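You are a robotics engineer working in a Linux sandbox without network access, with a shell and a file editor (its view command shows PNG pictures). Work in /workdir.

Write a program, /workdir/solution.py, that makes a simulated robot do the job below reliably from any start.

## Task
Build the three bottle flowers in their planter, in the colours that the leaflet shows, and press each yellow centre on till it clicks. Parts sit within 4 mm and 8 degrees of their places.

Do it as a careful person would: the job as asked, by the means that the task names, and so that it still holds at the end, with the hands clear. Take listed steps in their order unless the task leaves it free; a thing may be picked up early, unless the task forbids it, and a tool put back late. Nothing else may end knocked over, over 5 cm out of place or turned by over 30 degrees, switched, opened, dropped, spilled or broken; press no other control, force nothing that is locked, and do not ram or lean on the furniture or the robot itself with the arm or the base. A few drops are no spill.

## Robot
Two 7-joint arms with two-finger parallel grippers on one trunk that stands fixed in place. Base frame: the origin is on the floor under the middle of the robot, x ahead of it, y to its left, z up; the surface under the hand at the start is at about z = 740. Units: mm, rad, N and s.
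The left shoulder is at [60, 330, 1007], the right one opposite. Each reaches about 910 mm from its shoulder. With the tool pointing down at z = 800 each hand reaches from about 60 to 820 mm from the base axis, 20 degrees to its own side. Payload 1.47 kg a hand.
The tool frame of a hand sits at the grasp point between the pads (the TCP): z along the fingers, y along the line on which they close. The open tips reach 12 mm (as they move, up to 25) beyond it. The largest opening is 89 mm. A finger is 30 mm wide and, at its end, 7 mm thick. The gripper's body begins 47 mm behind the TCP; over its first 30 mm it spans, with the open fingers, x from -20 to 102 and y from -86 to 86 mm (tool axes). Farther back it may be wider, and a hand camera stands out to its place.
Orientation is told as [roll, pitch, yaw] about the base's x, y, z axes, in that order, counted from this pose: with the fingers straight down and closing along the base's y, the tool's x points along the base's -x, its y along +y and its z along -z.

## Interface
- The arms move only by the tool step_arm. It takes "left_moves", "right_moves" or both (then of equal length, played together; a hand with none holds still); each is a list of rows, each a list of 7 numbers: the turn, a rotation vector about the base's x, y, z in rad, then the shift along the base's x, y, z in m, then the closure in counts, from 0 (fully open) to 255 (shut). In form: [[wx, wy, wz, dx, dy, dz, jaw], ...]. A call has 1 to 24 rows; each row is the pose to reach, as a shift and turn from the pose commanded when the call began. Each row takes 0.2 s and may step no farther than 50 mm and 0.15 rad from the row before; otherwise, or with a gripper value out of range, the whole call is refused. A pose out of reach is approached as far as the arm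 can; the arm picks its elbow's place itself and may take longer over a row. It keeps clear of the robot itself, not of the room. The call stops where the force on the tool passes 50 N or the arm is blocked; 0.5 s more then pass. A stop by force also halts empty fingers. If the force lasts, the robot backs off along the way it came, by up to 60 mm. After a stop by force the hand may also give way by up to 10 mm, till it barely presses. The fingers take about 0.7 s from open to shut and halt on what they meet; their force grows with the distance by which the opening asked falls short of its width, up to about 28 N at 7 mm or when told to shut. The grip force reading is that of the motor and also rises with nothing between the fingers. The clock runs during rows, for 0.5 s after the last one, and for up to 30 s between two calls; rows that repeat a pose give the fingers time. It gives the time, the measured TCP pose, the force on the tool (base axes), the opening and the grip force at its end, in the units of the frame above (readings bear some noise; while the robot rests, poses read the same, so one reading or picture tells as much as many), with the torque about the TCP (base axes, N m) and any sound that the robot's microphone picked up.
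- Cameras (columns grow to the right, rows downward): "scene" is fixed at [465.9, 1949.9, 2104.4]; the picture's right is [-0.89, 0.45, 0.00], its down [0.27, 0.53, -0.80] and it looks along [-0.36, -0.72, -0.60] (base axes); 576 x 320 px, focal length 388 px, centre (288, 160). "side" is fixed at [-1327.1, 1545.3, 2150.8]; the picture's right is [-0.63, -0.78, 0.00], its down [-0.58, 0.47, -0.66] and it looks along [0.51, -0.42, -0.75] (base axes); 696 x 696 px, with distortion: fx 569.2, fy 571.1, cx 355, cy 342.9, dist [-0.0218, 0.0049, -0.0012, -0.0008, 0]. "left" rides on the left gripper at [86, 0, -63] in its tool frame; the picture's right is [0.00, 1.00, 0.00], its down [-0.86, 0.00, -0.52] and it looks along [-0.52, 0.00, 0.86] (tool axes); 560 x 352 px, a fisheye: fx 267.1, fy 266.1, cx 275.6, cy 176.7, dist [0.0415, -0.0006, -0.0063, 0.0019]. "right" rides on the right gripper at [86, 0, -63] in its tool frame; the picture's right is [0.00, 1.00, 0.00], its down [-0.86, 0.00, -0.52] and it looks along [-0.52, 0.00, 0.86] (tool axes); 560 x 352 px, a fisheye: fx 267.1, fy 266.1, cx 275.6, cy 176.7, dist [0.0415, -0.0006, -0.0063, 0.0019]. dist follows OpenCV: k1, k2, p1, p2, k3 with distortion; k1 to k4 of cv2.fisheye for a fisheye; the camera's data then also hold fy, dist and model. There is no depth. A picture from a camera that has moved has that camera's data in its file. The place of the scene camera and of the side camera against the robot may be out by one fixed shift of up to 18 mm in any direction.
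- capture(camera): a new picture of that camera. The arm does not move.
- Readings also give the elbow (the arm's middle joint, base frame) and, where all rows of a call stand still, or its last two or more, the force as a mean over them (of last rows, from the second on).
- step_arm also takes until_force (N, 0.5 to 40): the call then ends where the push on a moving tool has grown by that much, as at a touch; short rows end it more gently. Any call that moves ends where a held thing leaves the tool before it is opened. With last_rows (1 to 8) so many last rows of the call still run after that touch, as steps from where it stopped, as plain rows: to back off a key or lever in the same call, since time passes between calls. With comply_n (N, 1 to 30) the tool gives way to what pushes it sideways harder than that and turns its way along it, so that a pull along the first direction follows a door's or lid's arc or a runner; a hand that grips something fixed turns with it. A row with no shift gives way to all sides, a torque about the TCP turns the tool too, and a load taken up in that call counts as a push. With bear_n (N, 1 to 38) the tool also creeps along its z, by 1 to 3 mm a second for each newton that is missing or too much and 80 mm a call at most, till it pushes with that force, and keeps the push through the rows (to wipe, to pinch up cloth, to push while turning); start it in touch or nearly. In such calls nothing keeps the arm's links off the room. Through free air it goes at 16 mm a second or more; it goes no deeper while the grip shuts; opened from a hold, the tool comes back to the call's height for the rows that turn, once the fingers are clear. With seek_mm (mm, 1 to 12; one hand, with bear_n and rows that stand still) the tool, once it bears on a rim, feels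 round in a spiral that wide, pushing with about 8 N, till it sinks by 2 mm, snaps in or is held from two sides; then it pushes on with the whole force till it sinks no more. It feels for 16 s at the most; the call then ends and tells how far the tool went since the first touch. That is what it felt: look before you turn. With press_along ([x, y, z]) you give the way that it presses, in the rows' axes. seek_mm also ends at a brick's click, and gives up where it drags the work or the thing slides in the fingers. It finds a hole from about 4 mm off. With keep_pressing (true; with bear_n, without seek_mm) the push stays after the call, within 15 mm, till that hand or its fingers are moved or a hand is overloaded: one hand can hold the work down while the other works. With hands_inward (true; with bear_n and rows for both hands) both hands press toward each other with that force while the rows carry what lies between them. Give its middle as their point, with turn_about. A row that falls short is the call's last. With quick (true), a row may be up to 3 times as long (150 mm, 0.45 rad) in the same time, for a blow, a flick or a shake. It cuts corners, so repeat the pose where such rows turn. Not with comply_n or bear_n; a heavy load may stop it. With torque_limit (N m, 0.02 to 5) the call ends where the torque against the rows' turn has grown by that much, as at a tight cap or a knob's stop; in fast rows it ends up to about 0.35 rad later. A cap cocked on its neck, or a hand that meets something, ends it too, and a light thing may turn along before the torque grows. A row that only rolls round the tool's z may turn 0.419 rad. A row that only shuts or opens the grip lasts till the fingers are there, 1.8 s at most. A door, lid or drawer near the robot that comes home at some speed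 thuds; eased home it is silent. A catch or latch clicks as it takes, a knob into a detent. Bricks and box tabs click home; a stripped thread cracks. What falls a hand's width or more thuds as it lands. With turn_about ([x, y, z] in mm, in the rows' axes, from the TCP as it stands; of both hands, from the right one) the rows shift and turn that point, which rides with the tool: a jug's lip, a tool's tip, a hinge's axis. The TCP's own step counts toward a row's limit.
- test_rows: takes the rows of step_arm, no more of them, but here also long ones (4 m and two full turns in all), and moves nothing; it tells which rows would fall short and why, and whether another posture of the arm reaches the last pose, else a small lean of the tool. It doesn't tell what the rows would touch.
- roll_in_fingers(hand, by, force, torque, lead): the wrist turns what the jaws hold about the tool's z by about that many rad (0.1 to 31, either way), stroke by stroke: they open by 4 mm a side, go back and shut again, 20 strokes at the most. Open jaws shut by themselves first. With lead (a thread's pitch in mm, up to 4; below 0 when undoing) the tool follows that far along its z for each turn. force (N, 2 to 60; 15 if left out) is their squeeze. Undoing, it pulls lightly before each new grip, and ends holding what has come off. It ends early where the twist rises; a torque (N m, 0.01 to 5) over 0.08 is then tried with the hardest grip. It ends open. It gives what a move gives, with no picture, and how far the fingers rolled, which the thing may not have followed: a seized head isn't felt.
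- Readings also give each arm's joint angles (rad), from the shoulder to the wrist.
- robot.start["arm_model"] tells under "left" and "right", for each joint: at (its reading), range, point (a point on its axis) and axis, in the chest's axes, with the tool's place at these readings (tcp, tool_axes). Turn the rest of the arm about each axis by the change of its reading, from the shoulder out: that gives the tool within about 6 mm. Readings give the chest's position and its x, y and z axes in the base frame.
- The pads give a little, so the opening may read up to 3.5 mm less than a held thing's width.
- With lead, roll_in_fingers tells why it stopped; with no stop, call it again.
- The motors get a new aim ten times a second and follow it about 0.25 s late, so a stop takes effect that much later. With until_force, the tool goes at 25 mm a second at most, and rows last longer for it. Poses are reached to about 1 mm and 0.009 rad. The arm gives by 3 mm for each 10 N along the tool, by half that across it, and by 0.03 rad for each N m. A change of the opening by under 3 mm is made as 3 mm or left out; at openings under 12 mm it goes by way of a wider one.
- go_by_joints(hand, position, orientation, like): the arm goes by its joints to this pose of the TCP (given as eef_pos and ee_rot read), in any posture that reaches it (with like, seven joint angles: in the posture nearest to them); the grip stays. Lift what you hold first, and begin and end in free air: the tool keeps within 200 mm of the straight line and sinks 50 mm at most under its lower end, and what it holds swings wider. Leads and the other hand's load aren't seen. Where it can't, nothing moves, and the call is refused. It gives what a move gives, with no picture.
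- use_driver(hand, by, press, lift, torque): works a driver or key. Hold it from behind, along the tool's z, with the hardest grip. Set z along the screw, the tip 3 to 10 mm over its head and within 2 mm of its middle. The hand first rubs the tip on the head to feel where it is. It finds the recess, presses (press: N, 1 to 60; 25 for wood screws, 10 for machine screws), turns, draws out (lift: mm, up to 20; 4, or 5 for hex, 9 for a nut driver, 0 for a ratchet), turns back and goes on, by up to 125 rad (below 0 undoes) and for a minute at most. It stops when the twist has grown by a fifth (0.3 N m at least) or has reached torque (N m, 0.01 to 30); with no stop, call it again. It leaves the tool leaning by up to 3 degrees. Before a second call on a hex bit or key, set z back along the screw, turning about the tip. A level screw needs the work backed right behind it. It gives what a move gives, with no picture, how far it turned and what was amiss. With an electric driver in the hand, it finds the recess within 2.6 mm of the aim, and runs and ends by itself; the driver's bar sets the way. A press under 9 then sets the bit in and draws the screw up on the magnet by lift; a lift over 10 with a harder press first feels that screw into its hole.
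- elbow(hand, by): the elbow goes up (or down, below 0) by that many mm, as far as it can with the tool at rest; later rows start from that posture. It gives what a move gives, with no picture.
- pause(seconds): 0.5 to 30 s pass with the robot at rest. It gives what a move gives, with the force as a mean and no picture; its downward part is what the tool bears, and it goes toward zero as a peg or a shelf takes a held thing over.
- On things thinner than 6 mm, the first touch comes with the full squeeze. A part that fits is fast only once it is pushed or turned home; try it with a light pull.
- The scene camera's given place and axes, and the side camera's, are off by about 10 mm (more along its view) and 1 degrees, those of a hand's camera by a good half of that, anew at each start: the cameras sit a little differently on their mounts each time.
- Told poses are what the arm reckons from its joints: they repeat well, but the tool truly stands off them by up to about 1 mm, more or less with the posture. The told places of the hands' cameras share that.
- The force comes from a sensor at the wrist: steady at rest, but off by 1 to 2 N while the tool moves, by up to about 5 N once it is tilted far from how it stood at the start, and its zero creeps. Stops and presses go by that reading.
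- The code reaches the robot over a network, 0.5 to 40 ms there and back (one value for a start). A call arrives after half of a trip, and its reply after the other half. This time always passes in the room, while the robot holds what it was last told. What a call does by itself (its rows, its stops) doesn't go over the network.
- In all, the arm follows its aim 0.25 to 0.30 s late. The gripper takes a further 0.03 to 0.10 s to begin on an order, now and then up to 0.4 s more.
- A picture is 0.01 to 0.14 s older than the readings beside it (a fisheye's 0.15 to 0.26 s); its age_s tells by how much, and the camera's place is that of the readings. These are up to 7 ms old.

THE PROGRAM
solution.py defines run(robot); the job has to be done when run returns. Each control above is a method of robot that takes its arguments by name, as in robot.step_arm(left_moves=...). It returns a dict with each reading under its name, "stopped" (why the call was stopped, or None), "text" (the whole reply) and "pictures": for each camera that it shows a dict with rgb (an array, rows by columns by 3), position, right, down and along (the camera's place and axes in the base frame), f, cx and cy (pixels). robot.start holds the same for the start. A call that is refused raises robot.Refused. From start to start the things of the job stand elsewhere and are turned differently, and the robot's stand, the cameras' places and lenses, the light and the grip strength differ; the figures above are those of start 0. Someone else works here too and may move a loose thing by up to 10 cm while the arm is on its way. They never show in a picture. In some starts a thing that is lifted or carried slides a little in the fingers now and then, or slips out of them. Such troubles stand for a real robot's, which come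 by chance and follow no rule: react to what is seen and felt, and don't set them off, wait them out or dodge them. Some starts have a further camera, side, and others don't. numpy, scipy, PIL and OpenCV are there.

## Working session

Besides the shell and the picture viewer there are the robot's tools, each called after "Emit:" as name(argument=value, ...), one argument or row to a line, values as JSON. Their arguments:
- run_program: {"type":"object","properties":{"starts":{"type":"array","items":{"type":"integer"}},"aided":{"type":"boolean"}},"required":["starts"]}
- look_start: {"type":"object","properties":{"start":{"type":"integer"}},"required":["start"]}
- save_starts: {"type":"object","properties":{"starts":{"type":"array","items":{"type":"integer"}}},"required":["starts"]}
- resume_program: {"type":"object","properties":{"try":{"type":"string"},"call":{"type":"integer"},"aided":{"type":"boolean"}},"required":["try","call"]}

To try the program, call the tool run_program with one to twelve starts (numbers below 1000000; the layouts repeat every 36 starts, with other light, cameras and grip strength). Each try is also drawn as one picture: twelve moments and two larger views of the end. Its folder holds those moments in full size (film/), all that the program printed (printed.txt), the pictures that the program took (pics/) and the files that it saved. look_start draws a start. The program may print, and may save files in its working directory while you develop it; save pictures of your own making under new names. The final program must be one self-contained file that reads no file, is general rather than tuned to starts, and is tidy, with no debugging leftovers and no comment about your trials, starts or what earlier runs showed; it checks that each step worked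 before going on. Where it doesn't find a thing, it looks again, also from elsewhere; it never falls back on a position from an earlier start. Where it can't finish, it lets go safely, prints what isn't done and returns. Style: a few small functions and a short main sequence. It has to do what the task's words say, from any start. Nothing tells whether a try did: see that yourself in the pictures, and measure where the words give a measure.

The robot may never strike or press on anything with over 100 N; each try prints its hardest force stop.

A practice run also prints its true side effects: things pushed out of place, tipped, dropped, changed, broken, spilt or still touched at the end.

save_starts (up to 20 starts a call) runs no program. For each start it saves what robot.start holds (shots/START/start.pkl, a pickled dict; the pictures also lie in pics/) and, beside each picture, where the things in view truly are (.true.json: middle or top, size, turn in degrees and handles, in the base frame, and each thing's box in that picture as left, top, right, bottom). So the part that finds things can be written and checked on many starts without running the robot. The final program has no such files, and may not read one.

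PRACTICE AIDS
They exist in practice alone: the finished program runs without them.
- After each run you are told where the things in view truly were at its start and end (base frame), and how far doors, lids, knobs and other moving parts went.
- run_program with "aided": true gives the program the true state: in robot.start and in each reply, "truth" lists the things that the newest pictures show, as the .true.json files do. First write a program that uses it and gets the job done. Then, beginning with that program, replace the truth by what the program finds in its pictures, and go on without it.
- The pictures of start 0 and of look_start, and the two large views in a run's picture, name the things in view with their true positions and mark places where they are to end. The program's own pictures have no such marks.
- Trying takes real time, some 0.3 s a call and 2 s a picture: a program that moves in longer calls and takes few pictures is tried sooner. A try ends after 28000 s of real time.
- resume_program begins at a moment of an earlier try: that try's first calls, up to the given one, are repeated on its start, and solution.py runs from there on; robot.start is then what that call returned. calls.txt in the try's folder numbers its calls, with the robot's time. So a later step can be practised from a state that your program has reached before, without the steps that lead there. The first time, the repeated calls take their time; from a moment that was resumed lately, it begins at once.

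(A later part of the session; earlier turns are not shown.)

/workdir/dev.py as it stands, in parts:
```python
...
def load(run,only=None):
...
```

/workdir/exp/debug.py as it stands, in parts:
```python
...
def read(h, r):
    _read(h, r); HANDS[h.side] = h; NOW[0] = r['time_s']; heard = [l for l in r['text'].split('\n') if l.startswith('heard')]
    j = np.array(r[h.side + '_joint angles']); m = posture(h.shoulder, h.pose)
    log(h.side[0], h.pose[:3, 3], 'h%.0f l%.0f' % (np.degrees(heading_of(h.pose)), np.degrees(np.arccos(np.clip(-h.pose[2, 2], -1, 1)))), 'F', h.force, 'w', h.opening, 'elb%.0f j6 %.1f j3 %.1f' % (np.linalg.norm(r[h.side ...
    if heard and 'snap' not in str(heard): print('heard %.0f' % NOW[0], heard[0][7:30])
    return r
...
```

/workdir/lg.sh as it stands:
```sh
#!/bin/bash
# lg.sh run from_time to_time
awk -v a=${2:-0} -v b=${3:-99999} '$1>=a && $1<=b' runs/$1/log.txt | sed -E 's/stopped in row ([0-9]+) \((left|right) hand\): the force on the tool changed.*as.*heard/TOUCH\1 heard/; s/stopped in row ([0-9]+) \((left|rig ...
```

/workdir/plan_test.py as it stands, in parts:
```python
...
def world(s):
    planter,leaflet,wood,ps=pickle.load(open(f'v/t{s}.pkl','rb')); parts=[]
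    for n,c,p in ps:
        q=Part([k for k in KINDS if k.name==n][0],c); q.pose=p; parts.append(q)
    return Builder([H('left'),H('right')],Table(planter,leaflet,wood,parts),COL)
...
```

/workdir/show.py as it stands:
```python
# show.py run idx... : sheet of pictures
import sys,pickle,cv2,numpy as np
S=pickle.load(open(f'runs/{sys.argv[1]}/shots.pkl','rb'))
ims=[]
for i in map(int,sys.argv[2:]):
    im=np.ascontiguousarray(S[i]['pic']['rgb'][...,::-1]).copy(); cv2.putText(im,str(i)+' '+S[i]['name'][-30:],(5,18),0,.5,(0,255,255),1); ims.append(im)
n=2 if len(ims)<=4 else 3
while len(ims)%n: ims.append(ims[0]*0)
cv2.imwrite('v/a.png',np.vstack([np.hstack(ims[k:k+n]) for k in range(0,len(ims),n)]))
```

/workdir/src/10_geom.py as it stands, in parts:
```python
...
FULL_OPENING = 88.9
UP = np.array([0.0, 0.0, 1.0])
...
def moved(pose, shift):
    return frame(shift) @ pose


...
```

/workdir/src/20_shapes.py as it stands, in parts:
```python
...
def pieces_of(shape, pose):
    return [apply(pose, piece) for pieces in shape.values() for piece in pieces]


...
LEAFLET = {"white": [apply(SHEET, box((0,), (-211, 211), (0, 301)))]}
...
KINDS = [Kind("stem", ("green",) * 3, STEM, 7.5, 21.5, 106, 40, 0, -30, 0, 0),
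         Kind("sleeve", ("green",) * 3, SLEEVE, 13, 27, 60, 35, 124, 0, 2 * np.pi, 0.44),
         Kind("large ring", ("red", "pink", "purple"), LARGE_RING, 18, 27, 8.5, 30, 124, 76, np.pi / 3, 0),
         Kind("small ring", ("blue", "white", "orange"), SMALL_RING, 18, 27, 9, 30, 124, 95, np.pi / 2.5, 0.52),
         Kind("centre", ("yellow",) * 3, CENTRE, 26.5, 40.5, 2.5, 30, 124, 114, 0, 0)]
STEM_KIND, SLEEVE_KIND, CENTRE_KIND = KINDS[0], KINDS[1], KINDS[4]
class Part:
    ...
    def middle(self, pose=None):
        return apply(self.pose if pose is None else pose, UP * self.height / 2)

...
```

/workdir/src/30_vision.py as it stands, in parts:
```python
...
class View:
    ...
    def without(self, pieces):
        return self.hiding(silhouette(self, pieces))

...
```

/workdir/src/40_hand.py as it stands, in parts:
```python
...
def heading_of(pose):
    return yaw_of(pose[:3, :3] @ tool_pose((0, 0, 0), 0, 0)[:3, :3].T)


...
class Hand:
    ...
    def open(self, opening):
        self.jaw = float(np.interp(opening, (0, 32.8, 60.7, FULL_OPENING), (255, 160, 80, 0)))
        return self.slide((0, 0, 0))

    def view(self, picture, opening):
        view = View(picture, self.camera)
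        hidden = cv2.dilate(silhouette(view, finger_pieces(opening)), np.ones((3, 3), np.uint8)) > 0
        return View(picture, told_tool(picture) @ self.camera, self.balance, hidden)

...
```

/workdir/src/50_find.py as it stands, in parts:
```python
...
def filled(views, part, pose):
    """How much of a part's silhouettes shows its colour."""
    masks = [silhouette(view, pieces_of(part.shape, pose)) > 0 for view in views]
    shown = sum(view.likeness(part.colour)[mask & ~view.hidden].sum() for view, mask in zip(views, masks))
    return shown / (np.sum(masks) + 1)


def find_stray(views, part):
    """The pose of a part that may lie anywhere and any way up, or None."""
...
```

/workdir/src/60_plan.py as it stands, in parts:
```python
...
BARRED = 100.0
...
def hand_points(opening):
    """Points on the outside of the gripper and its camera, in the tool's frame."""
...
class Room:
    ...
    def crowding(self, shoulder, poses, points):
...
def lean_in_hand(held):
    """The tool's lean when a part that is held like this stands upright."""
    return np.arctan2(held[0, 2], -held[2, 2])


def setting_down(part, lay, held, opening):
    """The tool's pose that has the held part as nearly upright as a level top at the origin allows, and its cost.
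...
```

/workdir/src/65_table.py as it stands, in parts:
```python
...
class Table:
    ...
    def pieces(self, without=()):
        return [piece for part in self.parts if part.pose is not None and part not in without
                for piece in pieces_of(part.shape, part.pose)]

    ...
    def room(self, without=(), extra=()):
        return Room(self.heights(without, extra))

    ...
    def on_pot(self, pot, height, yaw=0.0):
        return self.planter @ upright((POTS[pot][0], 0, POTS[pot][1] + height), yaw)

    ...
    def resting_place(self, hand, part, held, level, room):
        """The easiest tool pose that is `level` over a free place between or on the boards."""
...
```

```bash
cd /workdir && ./lg.sh 027_start131 1100 1420 | cut -c1-170 | head -230; grep -c swing runs/027_start*/log.txt
```

```text
 1100 l [520.1 229.9 776.1] h59 l17 F [0.5 0. 1.8] w 18.0 j3 0.4 
 1103 l [520.2 229.9 806.2] h59 l17 F [0.6 0.2 0.2] w 18.0 j3 0.4 
 1103 pic 120
 1103 fit ['pink'] [-11. -0.1 34.2] ax[0.3 0. -0.9] yaw 121 d [-0. 0.5 -0.8] share 0.91
 1103 settle ['pink'] [-10.9 -0.1 34.2] ax[0.3 0. -0.9] yaw 121 d [0. 0. -0.] share 0.91
 1103 fit ['pink'] [-11. -0.1 34.2] ax[0.3 0. -0.9] yaw 121 d [0. 0. 0.] share 0.91
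 1103 put_on 1
 1103 bring 1
 1105 l [519.8 230. 1010.2] h59 l17 F [1.1 0.1 0.3] w 18.0 j3 0.5 
 1107 l [588. 115.4 1010.] h30 l18 F [0.8 0.2 0.6] w 18.0 j3 0.5 
 1107 DROP pink large ring [587.9 115.5 974.1] ax[0. -0.3] yaw -30
 1108 l [588. 115.5 1010.] h30 l18 F [0.9 0.1 0.3] w 25.9 j3 0.5 heard: thud
 1110 l [587.9 115.5 1009.9] h30 l18 F [0.9 0.1 0.3] w 0.0 j3 0.5 
 1111 l [588. 115.5 1009.9] h30 l18 F [0.8 0.2 0.2] w 0.0 j3 0.5 
 1111 SETBACK the pink large ring has slipped out of the fingers
 1111 SETBACK the pink large ring has slipped out of the fingers
 1111 SETBACK the pink large ring has slipped out of the fingers
 1111 search pink large ring
 1111 look_for pink large ring
 1114 l [551.6 99.9 982.2] h24 l20 F [0.9 0.1 0.4] w 0.0 j3 0.6 
 1114 pic 121
 1117 l [507. -53.4 930.] h24 l49 F [1. -0.2 1.2] w 0.0 j3 0.6 
 1118 l [507.2 -52.9 911.7] h24 l49 F [1.1 0.3 0.6] w 0.0 j3 0.6 
 1118 pic 122
 1121 l [445.6 91.7 912.5] h24 l49 F [0.9 0.5 0.7] w 0.0 j3 0.6 
 1123 l [411.3 170.2 912.4] h24 l49 F [1.1 0.2 0.7] w 0.0 j3 0.5 
 1123 pic 123
 1123 settle ['pink'] [611.4 111. 774.3] ax[-1. -0. 0.2] yaw 31 d [11.1 0.9 29.1] share 0.83
 1123 look_for pink large ring
 1132 l [430.3 166.2 1012.4] h7 l42 F [1. -0.1 0.8] w 0.0 j3 0.1 
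 1134 l [468.3 158.6 1011.7] h-27 l30 F [1.1 0. 0.4] w 0.0 j3 -0.5 
 1136 l [499.1 151.8 1012.8] h-54 l20 F [0.9 -0.1 0.2] w 0.0 j3 -0.8 
 1137 l [537.5 143.5 1012.] h-87 l7 F [1. 0.1 0.2] w 0.0 j3 -1.1 
 1139 l [540.3 143.3 853.3] h-91 l6 F [0.9 -0.2 0.3] w 0.0 j3 -0.9 
 1141 l [541.2 143.2 853.3] h-91 l6 F [1. -0.2 0.1] w 0.0 j3 -0.6 
 1141 pic 124
 1144 l [541.9 186.8 853.4] h-91 l49 F [1.3 0. -0.5] w 0.0 j3 -0.5 
 1145 l [541.4 186.1 811.5] h-91 l49 F [1.2 -0.4 -0.4] w 0.0 j3 -0.4 
 1145 pic 125
 1148 l [557.3 199.2 935.1] h-81 l46 F [0.9 -0.2 -0.1] w 0.0 j3 -0.5 
 1150 l [616.3 243.7 935.] h-45 l34 F [1. -0.2 0.1] w 0.0 j3 -0.5 
 1150 pic 126
 1150 settle ['pink'] [611.1 111.1 774.8] ax[-1. -0. 0.2] yaw -88 d [10.4 0.4 29.7] share 0.80
 1150 adjust red large ring 0
 1150 sits red large ring
 1150 pic 127
 1150 settle ['red'] [641.6 6.6 863.] ax[-0.1 -0.1] yaw -153 d [-0.1 -0.5 -0.4] share 0.82
 1150 adjust green sleeve 1
 1150 sits green sleeve
 1150 pic 128
 1150 settle ['green'] [639.9 101.1 820.8] ax[-0.2 -0.1] yaw -77 d [-2.9 0.4 -0.6] share 0.74
 1165 l [611. 203.3 1075.8] h-34 l36 F [1. -0.1 0.2] w 0.0 j3 -0.4 
 1167 l [587.3 19.6 1076.] h14 l46 F [1. 0.1 0.5] w 0.0 j3 0.2 
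 1169 l [582.1 -19.8 949.9] h24 l48 F [0.9 0.4 0.8] w 0.0 j3 0.1 
 1169 pic 129
 1169 settle ['green'] [640.2 100.8 821.2] ax[-0.2 -0.2] yaw -78 d [-2.6 0.1 -0.2] share 0.70
 1172 l [519.4 122.1 952.3] h25 l48 F [0.8 0.5 0.6] w 0.0 j3 -0.0 
 1174 l [511.9 137.6 952.] h25 l49 F [1. 0.2 0.7] w 0.0 j3 -0.0 
 1174 pic 130
 1174 settle ['green'] [639.9 100.3 821.5] ax[-0. -0.1] yaw -79 d [-2.9 -0.5 0.] share 0.78
 1174 grip green sleeve
 1176 l [511.8 137.3 951.8] h25 l49 F [1. 0.3 0.6] w 26.6 j3 -0.0 
 1178 l [577.7 119.7 1001.] h6 l33 F [0.6 0.5 -0.1] w 26.6 j3 -0.2 
 1180 l [643.5 100.3 938.3] h-13 l17 F [0.7 0. 0.4] w 26.6 j3 -0.1 
 1184 l [642.7 100.7 909.2] h-13 l17 F [1.2 -0.2 0.3] w 26.6 j3 -0.1 
 1185 l [642.7 100.7 909.4] h-13 l17 F [1.1 -0.2 0.6] w 13.0 j3 -0.1 
 1187 l [642.7 100.7 914.5] h-1 l17 F [1. -0.2 0.5] w 13.0 j3 -0.2 
 1188 l [642.6 101. 914.4] h1 l17 F [1.1 0. 0.3] w 13.0 j3 -0.2 
 1188 lower
 1190 l [643. 100.9 909.2] h1 l17 F [1.3 -0.1 0.7] w 13.0 j3 -0.2 TOUCH
 1190 let_go
 1192 l [643. 100.9 909.2] h1 l17 F [1.2 -0.2 0.4] w 26.6 j3 -0.2 
 1194 l [642.8 101. 1003.2] h1 l17 F [1. 0. 0.2] w 26.6 j3 -0.2 
 1194 sits green sleeve
 1194 pic 131
 1194 settle ['green'] [641.1 100.3 824.] ax[-0.2 0.] yaw -66 d [-1.6 -0.4 2.6] share 0.76
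 1194 adjust green sleeve 2
 1194 sits green sleeve
 1194 pic 132
 1194 settle ['green'] [641.4 194.1 802.6] ax[0. -0.] yaw -64 d [-1.5 -0.6 1.2] share 0.70
 1194 add_next
 1194 rearrange pink large ring
 1200 l [588.2 179.5 1100.3] h5 l15 F [1. -0.1 0.4] w 26.6 j3 -0.3 
 1202 l [434.8 400.6 1099.] h14 l8 F [1. -0.1 0.5] w 26.6 j3 -0.4 
 1203 l [380.2 479.2 1099.5] h18 l6 F [1.1 -0.3 0.5] w 26.6 j3 -0.5 
 1204 l [380.2 479. 1099.] h18 l6 F [0.9 -0.4 0.5] w 26.6 j3 -0.3 
 1204 fetch pink large ring
 1208 r [380.2 -480. 1100.] h-17 l6 F [1.3 -0.4 -0.2] w 88.9 j3 0.0 
 1208 look_for pink large ring
 1212 r [445.6 -246.3 1100.3] h-12 l18 F [1.6 0. 0.1] w 88.9 j3 0.5 
 1212 r [445.7 -246.7 1100.1] h-12 l18 F [1.2 -0.4 -0.3] w 88.9 j3 0.3 
 1215 r [517.1 7.5 1099.8] h-8 l32 F [1.2 -0.2 -0.4] w 88.9 j3 0.9 
 1217 r [531.5 60.8 923.8] h-7 l34 F [1.2 0. 0.1] w 88.9 j3 0.8 
 1219 r [531.5 61.9 824.9] h-7 l34 F [1.2 -0.3 -0.4] w 88.9 j3 0.7 
 1220 r [531.5 61.8 824.8] h-7 l34 F [1.6 -0.2 -0.2] w 88.9 j3 0.4 
 1220 pic 133
 1224 r [536.3 182.7 807.7] h-7 l49 F [1.4 0.2 0.1] w 88.9 j3 0.3 
 1224 pic 134
 1227 r [531.6 60.1 825.3] h-7 l34 F [1.2 0.1 0.1] w 88.9 j3 0.4 
 1227 pic 135
 1227 settle ['pink'] [612.1 111.5 774.3] ax[-1. -0. 0.2] yaw -88 d [7.8 0.5 29.2] share 0.89
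 1227 grip pink large ring
 1237 r [596.7 111.6 896.8] h2 l52 F [2.1 -0.2 -0.3] w 88.9 j3 0.3 
 1239 r [596.5 111.5 846.1] h2 l52 F [1.8 -0.3 0.2] w 88.9 j3 0.3 
 1244 r [596.4 110.8 786.4] h2 l52 F [1.7 -0.7 0.1] w 88.9 j3 0.2 
 1246 r [596.4 110.8 786.5] h2 l52 F [1.9 -0.9 0.] w 81.7 j3 0.2 
 1248 r [594.5 112.2 815.7] h2 l52 F [-1. 0.7 -1.] w 81.7 j3 0.3 
 1248 pic 136
 1248 fit ['pink'] [-0.3 0.2 20.1] ax[-0.4 -0. -0.9] yaw 94 d [-0.6 0.3 0.3] share 0.72
 1248 settle ['pink'] [-0.4 0.3 20.2] ax[-0.4 -0. -0.9] yaw 94 d [-0.1 0.1 0.1] share 0.70
 1248 fit ['pink'] [-0.3 0.2 20.1] ax[-0.4 -0. -0.9] yaw 94 d [0. 0. 0.] share 0.72
 1248 put_aside
 1251 r [594.6 109.4 991.] h-0 l49 F [1.1 -0.7 -0.3] w 81.7 j3 0.4 
 1254 r [587.7 81.8 991.3] h-31 l10 F [1.4 -0.2 -0.1] w 81.7 j3 0.5 
 1256 r [581.6 55.6 991.6] h-60 l25 F [1.9 -0.3 -0.5] w 81.7 j3 0.7 
 1258 r [589.5 60.7 839.4] h-61 l21 F [-0.6 -2.7 4.9] w 81.7 j3 0.6 stopped in row 8 (right hand): the force on the tool passed its limit at
 1259 r [589.4 60.7 839.5] h-61 l21 F [-0.7 -2.4 4.4] w 81.7 j3 0.6 
 1261 r [527.9 28.7 1016.7] h-61 l22 F [0.5 -0.4 -0.6] w 81.7 j3 0.7 
 1263 r [453.1 -10.4 1198.1] h-61 l22 F [1.2 0. -0.3] w 82.1 j3 0.7 
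 1263 swing
 1265 r [437.6 -13.1 1200.3] h-60 l25 F [1.3 -0.2 -0.7] w 82.1 j3 0.0 
 1267 r [525.1 30.7 1068.6] h-60 l25 F [1.5 0. -0.5] w 82.1 j3 0.0 
 1269 r [581.4 61.8 835.1] h-60 l23 F [-10.1 -2.2 35.8] w 82.1 j3 0.0 
 1270 r [581. 61.9 834.8] h-60 l23 F [-9.7 -1.5 35.1] w 82.1 j3 0.0 
 1272 r [518.3 25.2 987.6] h-60 l25 F [1.4 -0.3 0.] w 82.1 j3 0.0 
 1273 r [518.3 25.2 987.5] h-60 l25 F [1.1 -0.1 -0.2] w 82.1 j3 0.0 
 1273 swing
 1274 r [437.6 -13.2 1200.4] h-60 l25 F [1.7 -0.2 -0.4] w 82.1 j3 0.0 
 1277 r [525.6 30.9 1068.5] h-60 l26 F [1.3 0.1 -0.7] w 82.1 j3 0.0 
 1279 r [581. 63.1 833.8] h-59 l24 F [-8.8 -0.5 32.9] w 82.1 j3 0.0 
 1280 r [580.9 63.2 833.6] h-59 l24 F [-8. 0.2 32.3] w 82.1 j3 0.0 
 1282 r [519.5 25.9 988.] h-60 l26 F [1.4 -0.6 0.3] w 82.1 j3 0.0 
 1283 r [519.3 25.8 988.3] h-60 l26 F [1.4 -0.4 -0.7] w 82.1 j3 0.0 
 1283 swing
 1284 r [437.2 -13.5 1200.5] h-60 l25 F [1.4 -0.4 -0.9] w 82.1 j3 0.0 
 1284 SETBACK the arm did not get there
 1284 SETBACK the arm did not get there
 1284 SETBACK the arm did not get there
 1284 put_aside
 1286 r [436. -14.2 1199.5] h-60 l25 F [1.7 -0.2 -0.1] w 82.1 j3 0.0 
 1286 swing
 1286 swing
 1289 r [380.1 -480.1 1200.6] h-17 l6 F [1.4 -0.3 -0.1] w 82.1 j3 -0.0 
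 1291 r [418.9 -334.9 1199.7] h30 l3 F [1.6 -0.7 0.1] w 82.1 j3 0.1 
 1294 r [460.3 -178. 1200.3] h81 l13 F [1.7 -0.8 -0.4] w 82.1 j3 0.4 
 1296 r [501.5 -20.5 1199.9] h132 l22 F [1.7 -0.7 -0.6] w 82.1 j3 0.6 
 1298 r [532.9 53.6 1068.3] h150 l25 F [1.4 -0.3 -0.6] w 82.1 j3 0.7 
 1301 r [565.4 91.7 807.2] h150 l25 F [1.4 -0.6 -0.5] w 82.1 j3 0.5 
 1302 r [567.6 94.9 788.1] h150 l25 F [1.1 -0.4 -0.1] w 82.1 j3 0.5 
 1305 r [567.5 95.7 767.7] h150 l25 F [1.8 0. 0.4] w 82.1 j3 0.5 TOUCH
 1305 let_go
 1307 r [567.6 94.6 766.8] h150 l25 F [1.4 -0.2 0.1] w 88.9 j3 0.5 
 1309 r [567.3 95.5 807.4] h150 l25 F [1.3 -0.3 -0.3] w 88.9 j3 0.5 
 1309 add_next
 1309 fetch pink large ring 1
 1313 r [567.3 95.6 807.4] h150 l25 F [1.5 -0.1 -0.4] w 27.7 j3 0.5 
 1313 inspect pink large ring
 1315 r [564.9 98.2 945.7] h140 l21 F [1.7 -0.3 -0.2] w 27.7 j3 0.5 
 1317 r [558.2 111.8 945.5] h93 l2 F [0.9 0.1 -0.4] w 27.7 j3 0.5 
 1319 r [551.1 125.4 945.5] h46 l17 F [1.3 -0.2 -0.6] w 27.7 j3 0.5 
 1322 r [543.8 139.1 946.3] h-1 l36 F [2.1 -0.3 0.2] w 27.7 j3 0.1 
 1324 r [541.6 144.3 870.5] h-18 l43 F [1.5 -0.1 0.2] w 27.7 j3 -0.0 
 1324 pic 137
 1326 r [566.3 93.8 891.3] h-18 l43 F [1.4 -0.4 -0.1] w 27.7 j3 -0.1 
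 1326 pic 138
 1326 settle ['pink'] [569.5 93.9 740.8] ax[-0.5 0.2] yaw 57 d [-5.6 2.7 -8.8] share 0.94
 1326 fit ['pink'] [569.5 93.9 740.8] ax[-0.5 0.2] yaw 57 d [0. 0. 0.] share 0.89
 1326 grip pink large ring
 1329 r [564.9 97.2 815.9] h-33 l34 F [1. -0.4 0.2] w 27.7 j3 -0.0 
 1330 r [565.2 97.4 800.5] h-33 l34 F [1.3 -0.6 -0.4] w 27.7 j3 -0.0 
 1333 r [564.4 96.5 777.1] h-33 l34 F [1.8 -0.2 0.] w 27.7 j3 -0.0 
 1334 r [564.3 96.5 777.1] h-33 l35 F [1.4 -0.3 -0.6] w 17.3 j3 -0.1 
 1336 r [564.2 96.9 807.3] h-33 l35 F [1.7 -0.5 -0.3] w 17.3 j3 -0.0 
 1336 pic 139
 1336 fit ['pink'] [-17. -0.1 33.4] ax[0.6 0. -0.8] yaw -90 d [-1.3 0.6 0.2] share 0.92
 1336 settle ['pink'] [-17. -0.1 33.4] ax[0.6 -0. -0.8] yaw -91 d [-0. 0. 0.] share 0.92
 1336 fit ['pink'] [-17. -0.1 33.4] ax[0.6 0. -0.8] yaw -90 d [0. 0. 0.] share 0.92
 1336 put_on 1
 1336 bring 1
 1340 r [550.7 77.5 1062.7] h-33 l35 F [1.5 -0.5 -0.3] w 17.3 j3 -0.0 
 1342 r [578.3 113.9 1161.5] h-10 l34 F [1.5 -0.1 -0.6] w 17.3 j3 0.1 
 1345 r [598.5 139.8 1011.4] h0 l34 F [1.3 0.1 0.2] w 17.3 j3 0.1 
 1345 pic 140
 1345 settle ['pink'] [-17.2 -0.1 33.6] ax[0.6 0. -0.8] yaw -90 d [-0.2 0. 0.2] share 0.89
 1345 fit ['pink'] [-17. -0.1 33.4] ax[0.6 0. -0.8] yaw -90 d [0. 0. 0.] share 0.88
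 1347 r [592.6 90.8 996.5] h0 l34 F [1.8 -0.2 -0.3] w 17.3 j3 0.1 
 1347 pic 141
 1347 settle ['pink'] [-17.2 -0.1 33.6] ax[0.6 0. -0.8] yaw -90 d [-0.2 0. 0.3] share 0.89
 1347 fit ['pink'] [-17. -0.1 33.4] ax[0.6 0. -0.8] yaw -90 d [0. 0. 0.] share 0.88
 1347 fit ['yellow'] [642.8 100.7 791.4] ax[0. 0.] yaw -90 d [0. 0. 0.] share 0.00
 1347 find_planter_again
 1351 r [517.8 -16.7 1024.1] h-9 l34 F [1.6 -0.4 -0.4] w 17.3 j3 0.1 
 1351 pic 142
 1354 r [453.9 203.4 1024.5] h14 l49 F [1.7 -0.4 -0.1] w 17.3 j3 0.2 
 1356 r [454. 202.6 990.6] h13 l49 F [1.7 -0.5 0.] w 17.3 j3 0.2 
 1356 pic 143
 1359 r [460. 185.5 1164.7] h17 l48 F [1.5 0. 0.1] w 17.3 j3 0.3 
 1361 r [551.4 -45.1 1165.3] h59 l49 F [1.5 -0.3 0.] w 17.3 j3 -0.4 
 1363 r [551.9 -45.7 1014.3] h59 l49 F [1.3 -0.4 -0.3] w 17.3 j3 -0.4 
 1363 pic 144
 1363 settle ['soil', 'clay'] [656.7 102.3 741.6] ax[0. 0.] yaw -85 d [1.7 -0.2 1.6] share 0.62
 1367 r [601.6 78.2 1012.] h66 l34 F [1.4 -0.3 -0.1] w 17.3 j3 -0.4 
 1367 pic 145
 1367 settle ['pink'] [-17.4 -0. 33.5] ax[0.6 0. -0.8] yaw -90 d [-0.4 0.1 0.2] share 0.92
 1367 fit ['pink'] [-17. -0.1 33.4] ax[0.6 0. -0.8] yaw -90 d [0. 0. 0.] share 0.83
 1370 r [645.6 53.5 997.1] h66 l34 F [1.6 -0.2 -0.2] w 17.3 j3 -0.4 
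 1370 pic 146
 1370 settle ['pink'] [-17.4 -0. 33.6] ax[0.6 0. -0.8] yaw -91 d [-0.4 0.1 0.2] share 0.92
 1370 fit ['pink'] [-17. -0.1 33.4] ax[0.6 0. -0.8] yaw -90 d [0. 0. 0.] share 0.82
 1370 fit ['yellow'] [655.4 102.1 791.9] ax[0. 0.] yaw -85 d [-1.3 -0.2 0.3] share 0.95
 1370 thread 18
 1372 r [653.8 97.5 995.] h65 l34 F [1.4 -0.4 -0.1] w 17.3 j3 -0.4 
 1372 pic 147
 1372 settle ['pink'] [-17.5 -0. 33.6] ax[0.6 0. -0.8] yaw -90 d [-0.4 0.1 0.2] share 0.92
 1372 fit ['pink'] [-17. -0.1 33.4] ax[0.6 0. -0.8] yaw -90 d [0. 0. 0.] share 0.81
 1373 r [653.7 97.8 987.9] h66 l34 F [1.6 -0.5 0.1] w 17.3 j3 -0.4 
 1379 r [653.5 98.2 969.4] h66 l34 F [1.4 -0.2 0.] w 17.3 j3 -0.4 
 1379 lower
 1381 r [653.3 98. 942.6] h66 l34 F [1.2 -0.2 -0.1] w 17.3 j3 -0.4 
 1384 r [653.8 97.8 933.] h66 l34 F [1.4 -0.2 1.] w 16.9 j3 -0.4 TOUCH
 1384 let_go
 1385 r [653.8 97.8 932.9] h66 l34 F [1.3 -0.3 0.] w 26.6 j3 -0.4 
 1387 r [653.6 97.9 1003.7] h66 l34 F [1.4 -0.3 -0.1] w 26.6 j3 -0.4 
 1387 adjust pink large ring 1
 1387 sits pink large ring
 1387 pic 148
 1387 settle ['pink'] [655.4 101.8 896.1] ax[-0. -0.] yaw 150 d [-0.1 -0.3 -1.7] share 0.95
 1390 r [608.3 8.5 1005.5] h105 l49 F [1.3 -0.2 0.1] w 26.6 j3 -0.2 
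 1392 r [607.9 8.7 948.] h105 l49 F [1.6 -0.2 0.2] w 26.6 j3 -0.2 
 1392 pic 149
runs/027_start124/log.txt:3
runs/027_start127/log.txt:7
runs/027_start128/log.txt:5
runs/027_start129/log.txt:3
runs/027_start130/log.txt:5
runs/027_start131/log.txt:11
runs/027_start132/log.txt:8
runs/027_start133/log.txt:6
```

```bash
cd /workdir && cat mkworld.py plan_test.py | head -70; python3 show.py 027_start133 24 25 26 27 28 29
```

```text
# mkworld.py RUN START: table of a run's survey -> v/tSTART.pkl
exec(open('dev.py').read())
for s in sys.argv[2:]:
    S=[x for x in pickle.load(open(f'runs/{sys.argv[1]}_start{s}/shots.pkl','rb')) if x['name']=='survey']; views=[]
    for x in S:
        h=Hand.__new__(Hand); h.camera,h.balance=x['camera'],x['balance']; views.append(h.view(x['pic'],x['opening']))
    planter,_=find_planter(views); leaflet,_=find_leaflet(views,planter); beside=[v.without(pieces_of(LEAFLET,leaflet)) for v in views]
    pickle.dump((planter,leaflet,plan_map(beside,'wood',TABLE+9),[(p.kind.name,p.colour,p.pose) for p in find_kit(beside)]),open(f'v/t{s}.pkl','wb'))
exec(open('dev.py').read())
import time
class H(Hand):
    def __init__(s,side): s.side=side; s.sign=1 if side=='left' else -1; s.shoulder=np.array([60,330*s.sign,1007.]); s.pose=home_of(s); s.opening=27; s.camera=CAMERA; s.failures=[]
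COL={k:k.colours for k in KINDS}
def world(s):
    planter,leaflet,wood,ps=pickle.load(open(f'v/t{s}.pkl','rb')); parts=[]
    for n,c,p in ps:
        q=Part([k for k in KINDS if k.name==n][0],c); q.pose=p; parts.append(q)
    return Builder([H('left'),H('right')],Table(planter,leaflet,wood,parts),COL)
def aside(B,part,hand,grasp,room):
    T=B.table; held=inverse(grasp)@part.pose; play=part.play(); origin=part.pose; part.pose=None
    spots,spare=T.free_spots(part.radius); level,c=setting_down(part,held,play)
    poses=np.array([[upright(spot,yaw)@level for yaw in HEADINGS[::5]] for spot in spots])
    costs=room.cost(hand.shoulder,shifted(poses,UP*2),hand_points(play),base=(ramp(spare,50,0)+np.linalg.norm(spots-T.planter[:3,3],axis=1)/1000)[:,None])
    goal=poses[np.unravel_index(costs.argmin(),costs.shape)]; part.pose=origin
    return costs.min(),goal,held
if __name__=='__main__':
  for s in map(int,sys.argv[1:]):
    B=world(s); T=B.table; t0=time.time(); out=[]
    def rearrange(part,room): 
        h=min(B.hands,key=lambda h:T.best_grasp(h,part,None)[0]); c,g=T.best_grasp(h,part,None); c2,goal,held=aside(B,part,h,g,room); out.append(f'[way {part.name} {c:.1f} {c2:.1f} to {(goal@held)[:2,3].round()}]'); part.pose=goal@held
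    B.rearrange=rearrange
    for p in T.parts:
        if not p.tall: B.make_way(p)
    for k in KINDS:
        for _ in POTS:
            c,part,pot,h=B.choose(k); out.append('%s%.1f'%(h.side[0],c)); B.hand=h; part.pot=pot; part.pose=T.on_pot(pot,k.seat,k.yaw)
    print(s,*out,'%.0fs'%(time.time()-t0),flush=True)
```

View /workdir/v/a.png

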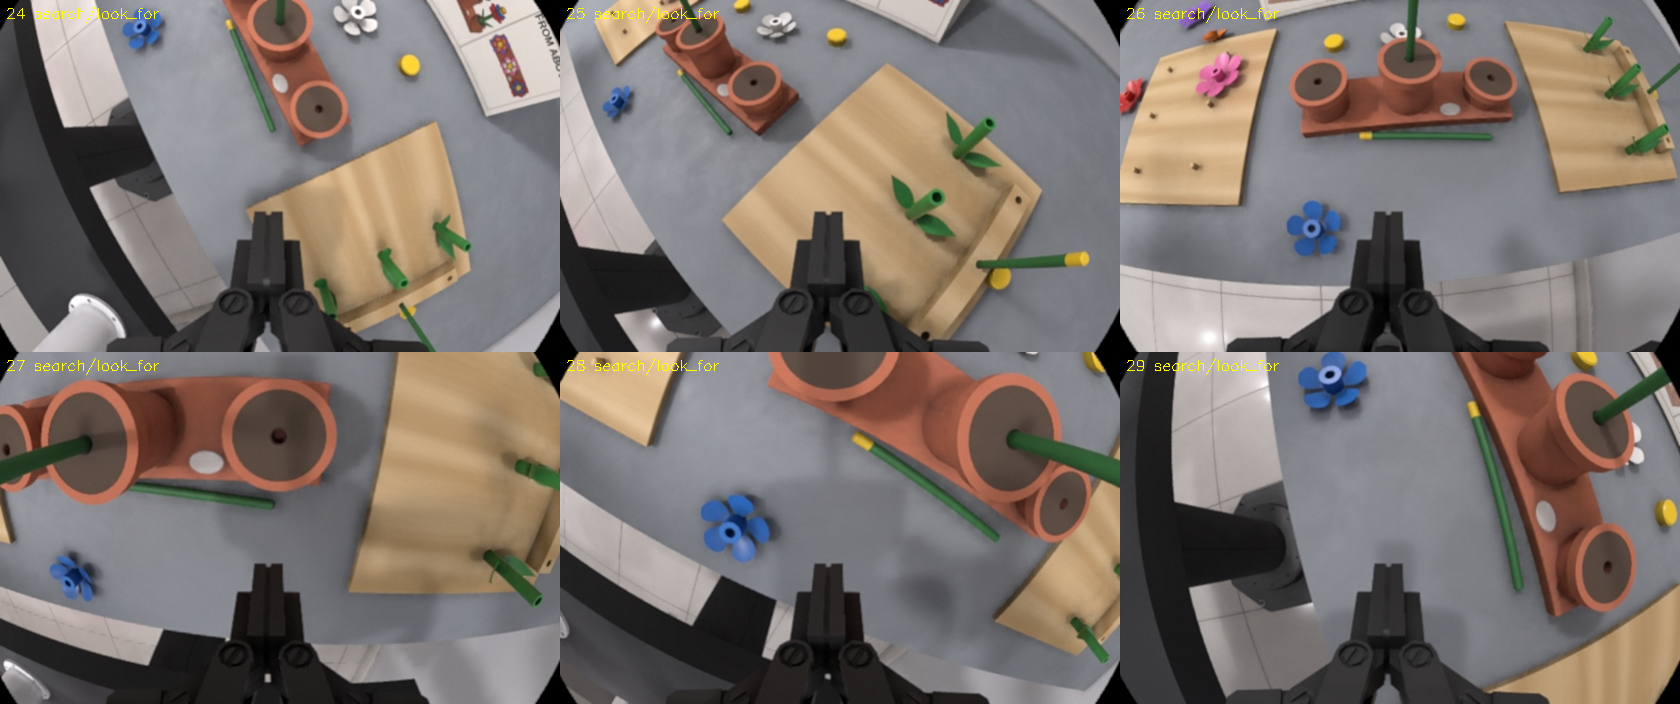

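```bash
cd /workdir && cat dev.py; python3 mkworld.py 027 131 133 130; cat > t133.py <<'P'
__name__='x'; exec(open('plan_test.py').read())
B=world(133); T=B.table; S=pickle.load(open('runs/027_start133/shots.pkl','rb'))
stems=sorted([p for p in T.parts if p.kind is STEM_KIND],key=lambda p:p.pose[0,3])
print([p.pose[:3,3].round() for p in stems])
stems[0].pose=T.on_pot(1,-30); part=stems[2]; part.pose=None
def V(i):
    x=S[i]; h=Hand.__new__(Hand); h.camera,h.balance=x['camera'],x['balance']
    unlike=[o for o in T.parts if part.colour not in o.shape]
    return h.view(x['pic'],x['opening']).without(pieces_of(LEAFLET,T.leaflet)+T.pieces([part,*unlike]))
_s=settle
def settle(*a):
    r=_s(*a); print('  ',r[0][:3,3].round(),r[0][:3,2].round(2),'%.2f'%r[1],'%.2f'%filled(a[0],part,r[0])); return r
_p=poses_along
def poses_along(cloud,part):
    print('   cloud',len(cloud),cloud.min(0),cloud.max(0)); 
    for z in np.unique(cloud[:,2]): c=cloud[cloud[:,2]==z]; print('     ',z,len(c),c.mean(0).round())
    return _p(cloud,part)
for idx in ((24,25,26),(27,28,29),(33,34,35)):
    p=find_stray([V(i) for i in idx],part); print(idx,None if p is None else part.middle(p))
    if p is not None: part.pose=p
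P
python3 t133.py
```

```text
import glob,pickle,json,sys
import numpy as np
for f in sorted(glob.glob('/workdir/src/[0-8]*.py')): exec(compile(open(f).read(),f,'exec'))
np.set_printoptions(precision=2,suppress=True,linewidth=160)
def draw(view,items,centre=None,half=70,scale=4):
    """items: list of (shape,pose)"""
    im=np.clip(view.rgb,0,255).astype(np.uint8)
    if centre is None: o=np.zeros(2); im=cv2.resize(im,None,fx=scale,fy=scale,interpolation=cv2.INTER_CUBIC)
    else:
        o=np.round(view.project(centre))-half
        im=cv2.resize(cv2.getRectSubPix(im,(2*half+1,2*half+1),tuple(map(float,o+half))),None,fx=scale,fy=scale,interpolation=cv2.INTER_CUBIC)
    for shape,pose in items:
        for colour,pieces in shape.items():
            pts,edges,n,found=match_edges(view,[apply(pose,p) for p in pieces],colour,2)
            for q,f in zip(view.project(pts),found):
                cv2.circle(im,tuple(np.int32((q-o+.5)*scale-.5)),1,(0,255,0) if f else (255,0,255),-1)
    return im
def sheet(ims,cols,out='/workdir/v/a.png'):
    h=max(i.shape[0] for i in ims); w=max(i.shape[1] for i in ims)
    ims=[cv2.copyMakeBorder(i,0,h-i.shape[0],0,w-i.shape[1],cv2.BORDER_CONSTANT) for i in ims]
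    while len(ims)%cols: ims.append(np.zeros_like(ims[0]))
    cv2.imwrite(out,np.vstack([np.hstack(ims[i:i+cols]) for i in range(0,len(ims),cols)])[:,:,::-1])
def shape_fit(make,x0,obs,sig,iters=6,reach=(4,3,2,2,2,2)):
    """obs: list of [views,pose,freedom]; fits shape params jointly with poses (numerical, via normal displacement)"""
    x=np.array(x0,float); sig=np.array(sig,float)
    for it in range(iters):
        rows=[]
        for o in obs: o[1],sh=fit(o[0],make(x),o[1],o[2],(reach[it],2))
        data=[]
        S=make(x)
        for k,(views,pose,fr) in enumerate(obs):
            for v in views:
                for c,ps in S.items():
                    P=[apply(pose,p) for p in ps]
                    pts,e,n,f=match_edges(v,P,c,reach[it]); 
                    if not f.any(): continue
                    pts=apply(inverse(pose),pts[f]); allp=np.concatenate(ps)
                    # express each point by the two vertices of its segment
                    W=np.zeros((len(pts),len(allp))); best=np.full(len(pts),1e9); off=0
                    for p in ps:
                        loc=v.local(apply(pose,p))
                        if loc[:,2].min()>=15:
                            h=cv2.convexHull(np.float32(loc[:,:2]/loc[:,2:]),returnPoints=False)[:,0]
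                            for a,b in zip(h,np.roll(h,-1)):
                                d=p[b]-p[a]; t=np.clip((pts-p[a])@d/(d@d+1e-9),0,1); dist=np.linalg.norm(p[a]+t[:,None]*d-pts,axis=1); m=dist<best
                                best[m]=dist[m]; W[m]=0; W[m,off+a]=1-t[m]; W[m,off+b]=t[m]
                        off+=len(p)
                    data.append((k,v,c,W,e[f],n[f]))
        def r(z):
            S=make(z[:len(x)]); out=[]
            for k,v,c,W,e,n in data:
                d=z[len(x)+6*k:len(x)+6*k+6]*obs[k][2]; pose=frame(obs[k][1][:3,3]+d[:3],turn(d[3:])@obs[k][1][:3,:3])
                out.append(((v.project(apply(pose,W@np.concatenate(S[c])))-e)*n).sum(1))
            return np.concatenate(out+[z[len(x):]*.5,(z[:len(x)]-x0)/sig*.5])
        s=least_squares(r,np.append(x,np.zeros(6*len(obs))),loss='cauchy',f_scale=.5,max_nfev=8); x=s.x[:len(x)]
        for k in range(len(obs)):
            d=s.x[len(x)+6*k:len(x)+6*k+6]*obs[k][2]; obs[k][1]=frame(obs[k][1][:3,3]+d[:3],turn(d[3:])@obs[k][1][:3,:3])
    print(x,'med',np.median(abs(s.fun)),len(s.fun))
    return x
def load(run,only=None):
    S=pickle.load(open(glob.glob(f'/workdir/runs/{run}/shots.pkl')[-1],'rb')); out=[]
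    for side in ('left','right'):
        own=[s for s in S if s['side']==side]
        if len(own)>=7 and abs(turn_vector((inverse(CAMERA)@own[-1]['camera'])[:3,:3])).max()<1e-6:
            pics=[s['pic'] for s in own[3:7]]; c=own[-1]['camera']; c=c@frame(rotation=turn(turn_by_features(pics,c)))
            c=seat_by_fingers(dict(pics[0],rgb=np.median([p['rgb'] for p in pics],axis=0)),c)
            h=Hand.__new__(Hand); h.camera,h.balance=c,np.ones(3); b=table_balance([h.view(p,88.9) for p in pics])
            for s in own: s['camera'],s['balance']=c,b
    for s in S:
        if only and only not in s['name']: continue
        h=Hand.__new__(Hand); h.camera,h.balance=s['camera'],s['balance']; v=h.view(s['pic'],s['opening']); v.name,v.side,v.tool,v.opening=s['name'],s['side'],s['pose'],s['opening']; out.append(v)
    return out
def u8(v): return np.clip(v.rgb,0,255).astype(np.uint8)
[array([ 480., -463.,  748.]), array([ 565., -462.,  749.]), array([ 650., -462.,  748.])]
   cloud 212 [ 492.5 -162.5  745. ] [505.  -27.5 752. ]
      745.0 130 [499. -95. 745.]
      752.0 82 [498. -97. 752.]
   [ 495. -164.  743.] [ 0.05  1.   -0.  ] 0.70 0.72
(24, 25, 26) [499.05 -87.18 742.63]
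   cloud 258 [ 492.5 -162.5  745. ] [552.5 -50.  871. ]
      745.0 131 [ 498. -107.  745.]
      752.0 42 [ 498. -106.  752.]
      822.0 11 [546. -68. 822.]
      829.0 9 [546. -68. 829.]
      836.0 9 [546. -68. 836.]
      843.0 8 [546. -68. 843.]
      850.0 8 [546. -68. 850.]
      857.0 8 [546. -68. 857.]
      864.0 24 [547. -72. 864.]
      871.0 8 [548. -75. 871.]
   [523. -55. 807.] [-0.28 -0.65 -0.7 ] 0.20 0.30
(27, 28, 29) None
   cloud 258 [ 492.5 -162.5  745. ] [552.5 -50.  871. ]
      745.0 129 [ 498. -106.  745.]
      752.0 34 [ 498. -108.  752.]
      822.0 11 [546. -68. 822.]
      829.0 11 [546. -68. 829.]
      836.0 11 [546. -68. 836.]
      843.0 8 [546. -68. 843.]
      850.0 7 [546. -68. 850.]
      857.0 7 [546. -68. 857.]
      864.0 27 [547. -73. 864.]
      871.0 13 [548. -75. 871.]
   [537. -69. 844.] [-0.34 -0.37 -0.86] 0.17 0.23
(33, 34, 35) None
```

```bash
cd /workdir && cat > t131.py <<'P'
__name__='x'; exec(open('plan_test.py').read())
np.set_printoptions(precision=2,suppress=True)
B=world(131); T=B.table; S=pickle.load(open('runs/027_start131/shots.pkl','rb'))
for k in KINDS[:2]:
    for pot,p in enumerate([p for p in T.parts if p.kind is k]): p.pot=pot; p.pose=T.on_pot(pot,k.seat,k.yaw)
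p=[p for p in T.parts if p.colour=='red'][0]; p.pot=0; p.pose=T.on_pot(0,76,0)
part=[p for p in T.parts if p.colour=='pink'][0]
held=S[136]['held'][0][2]; print(held); origin=S[136]['pose']@held; part.pose=None
hand=B.hands[1]; room=T.room([part])
level,c=setting_down(part,origin,held,FULL_OPENING); print(level,c,np.degrees(lean_in_hand(held)))
_c=cheapest
def cheapest(p,c): print('min',c.min(),(c<BARRED).sum(),c.size); return _c(p,c)
goal=T.resting_place(hand,part,held,level,room); print(goal,np.degrees(heading_of(goal)))
for o in (27,82):
    print(o,room.crowding(hand.shoulder,goal[None],hand_points(o)),room.crowding(hand.shoulder,moved(goal,UP*30)[None],hand_points(o)))
P
python3 t131.py; python3 show.py 027_start131 133 134 135 136 137 138
```

```text
[[-0.01  0.91 -0.42  0.29]
 [ 1.    0.   -0.01 -0.14]
 [-0.   -0.42 -0.91 19.86]
 [ 0.    0.    0.    1.  ]]
[[-0.01  1.   -0.    0.23]
 [ 0.91  0.   -0.42  8.15]
 [-0.42 -0.01 -0.91 18.23]
 [ 0.    0.    0.    1.  ]] 0.0 -25.05780777412938
min 101.97289931778441 0 2160
[[   0.46   -0.86   -0.21  728.88]
 [  -0.78   -0.5     0.37 -167.17]
 [  -0.42   -0.01   -0.91  767.23]
 [   0.      0.      0.      1.  ]] -59.63358945316523
27 [104.3] [0.]
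82 [104.3] [0.]
```

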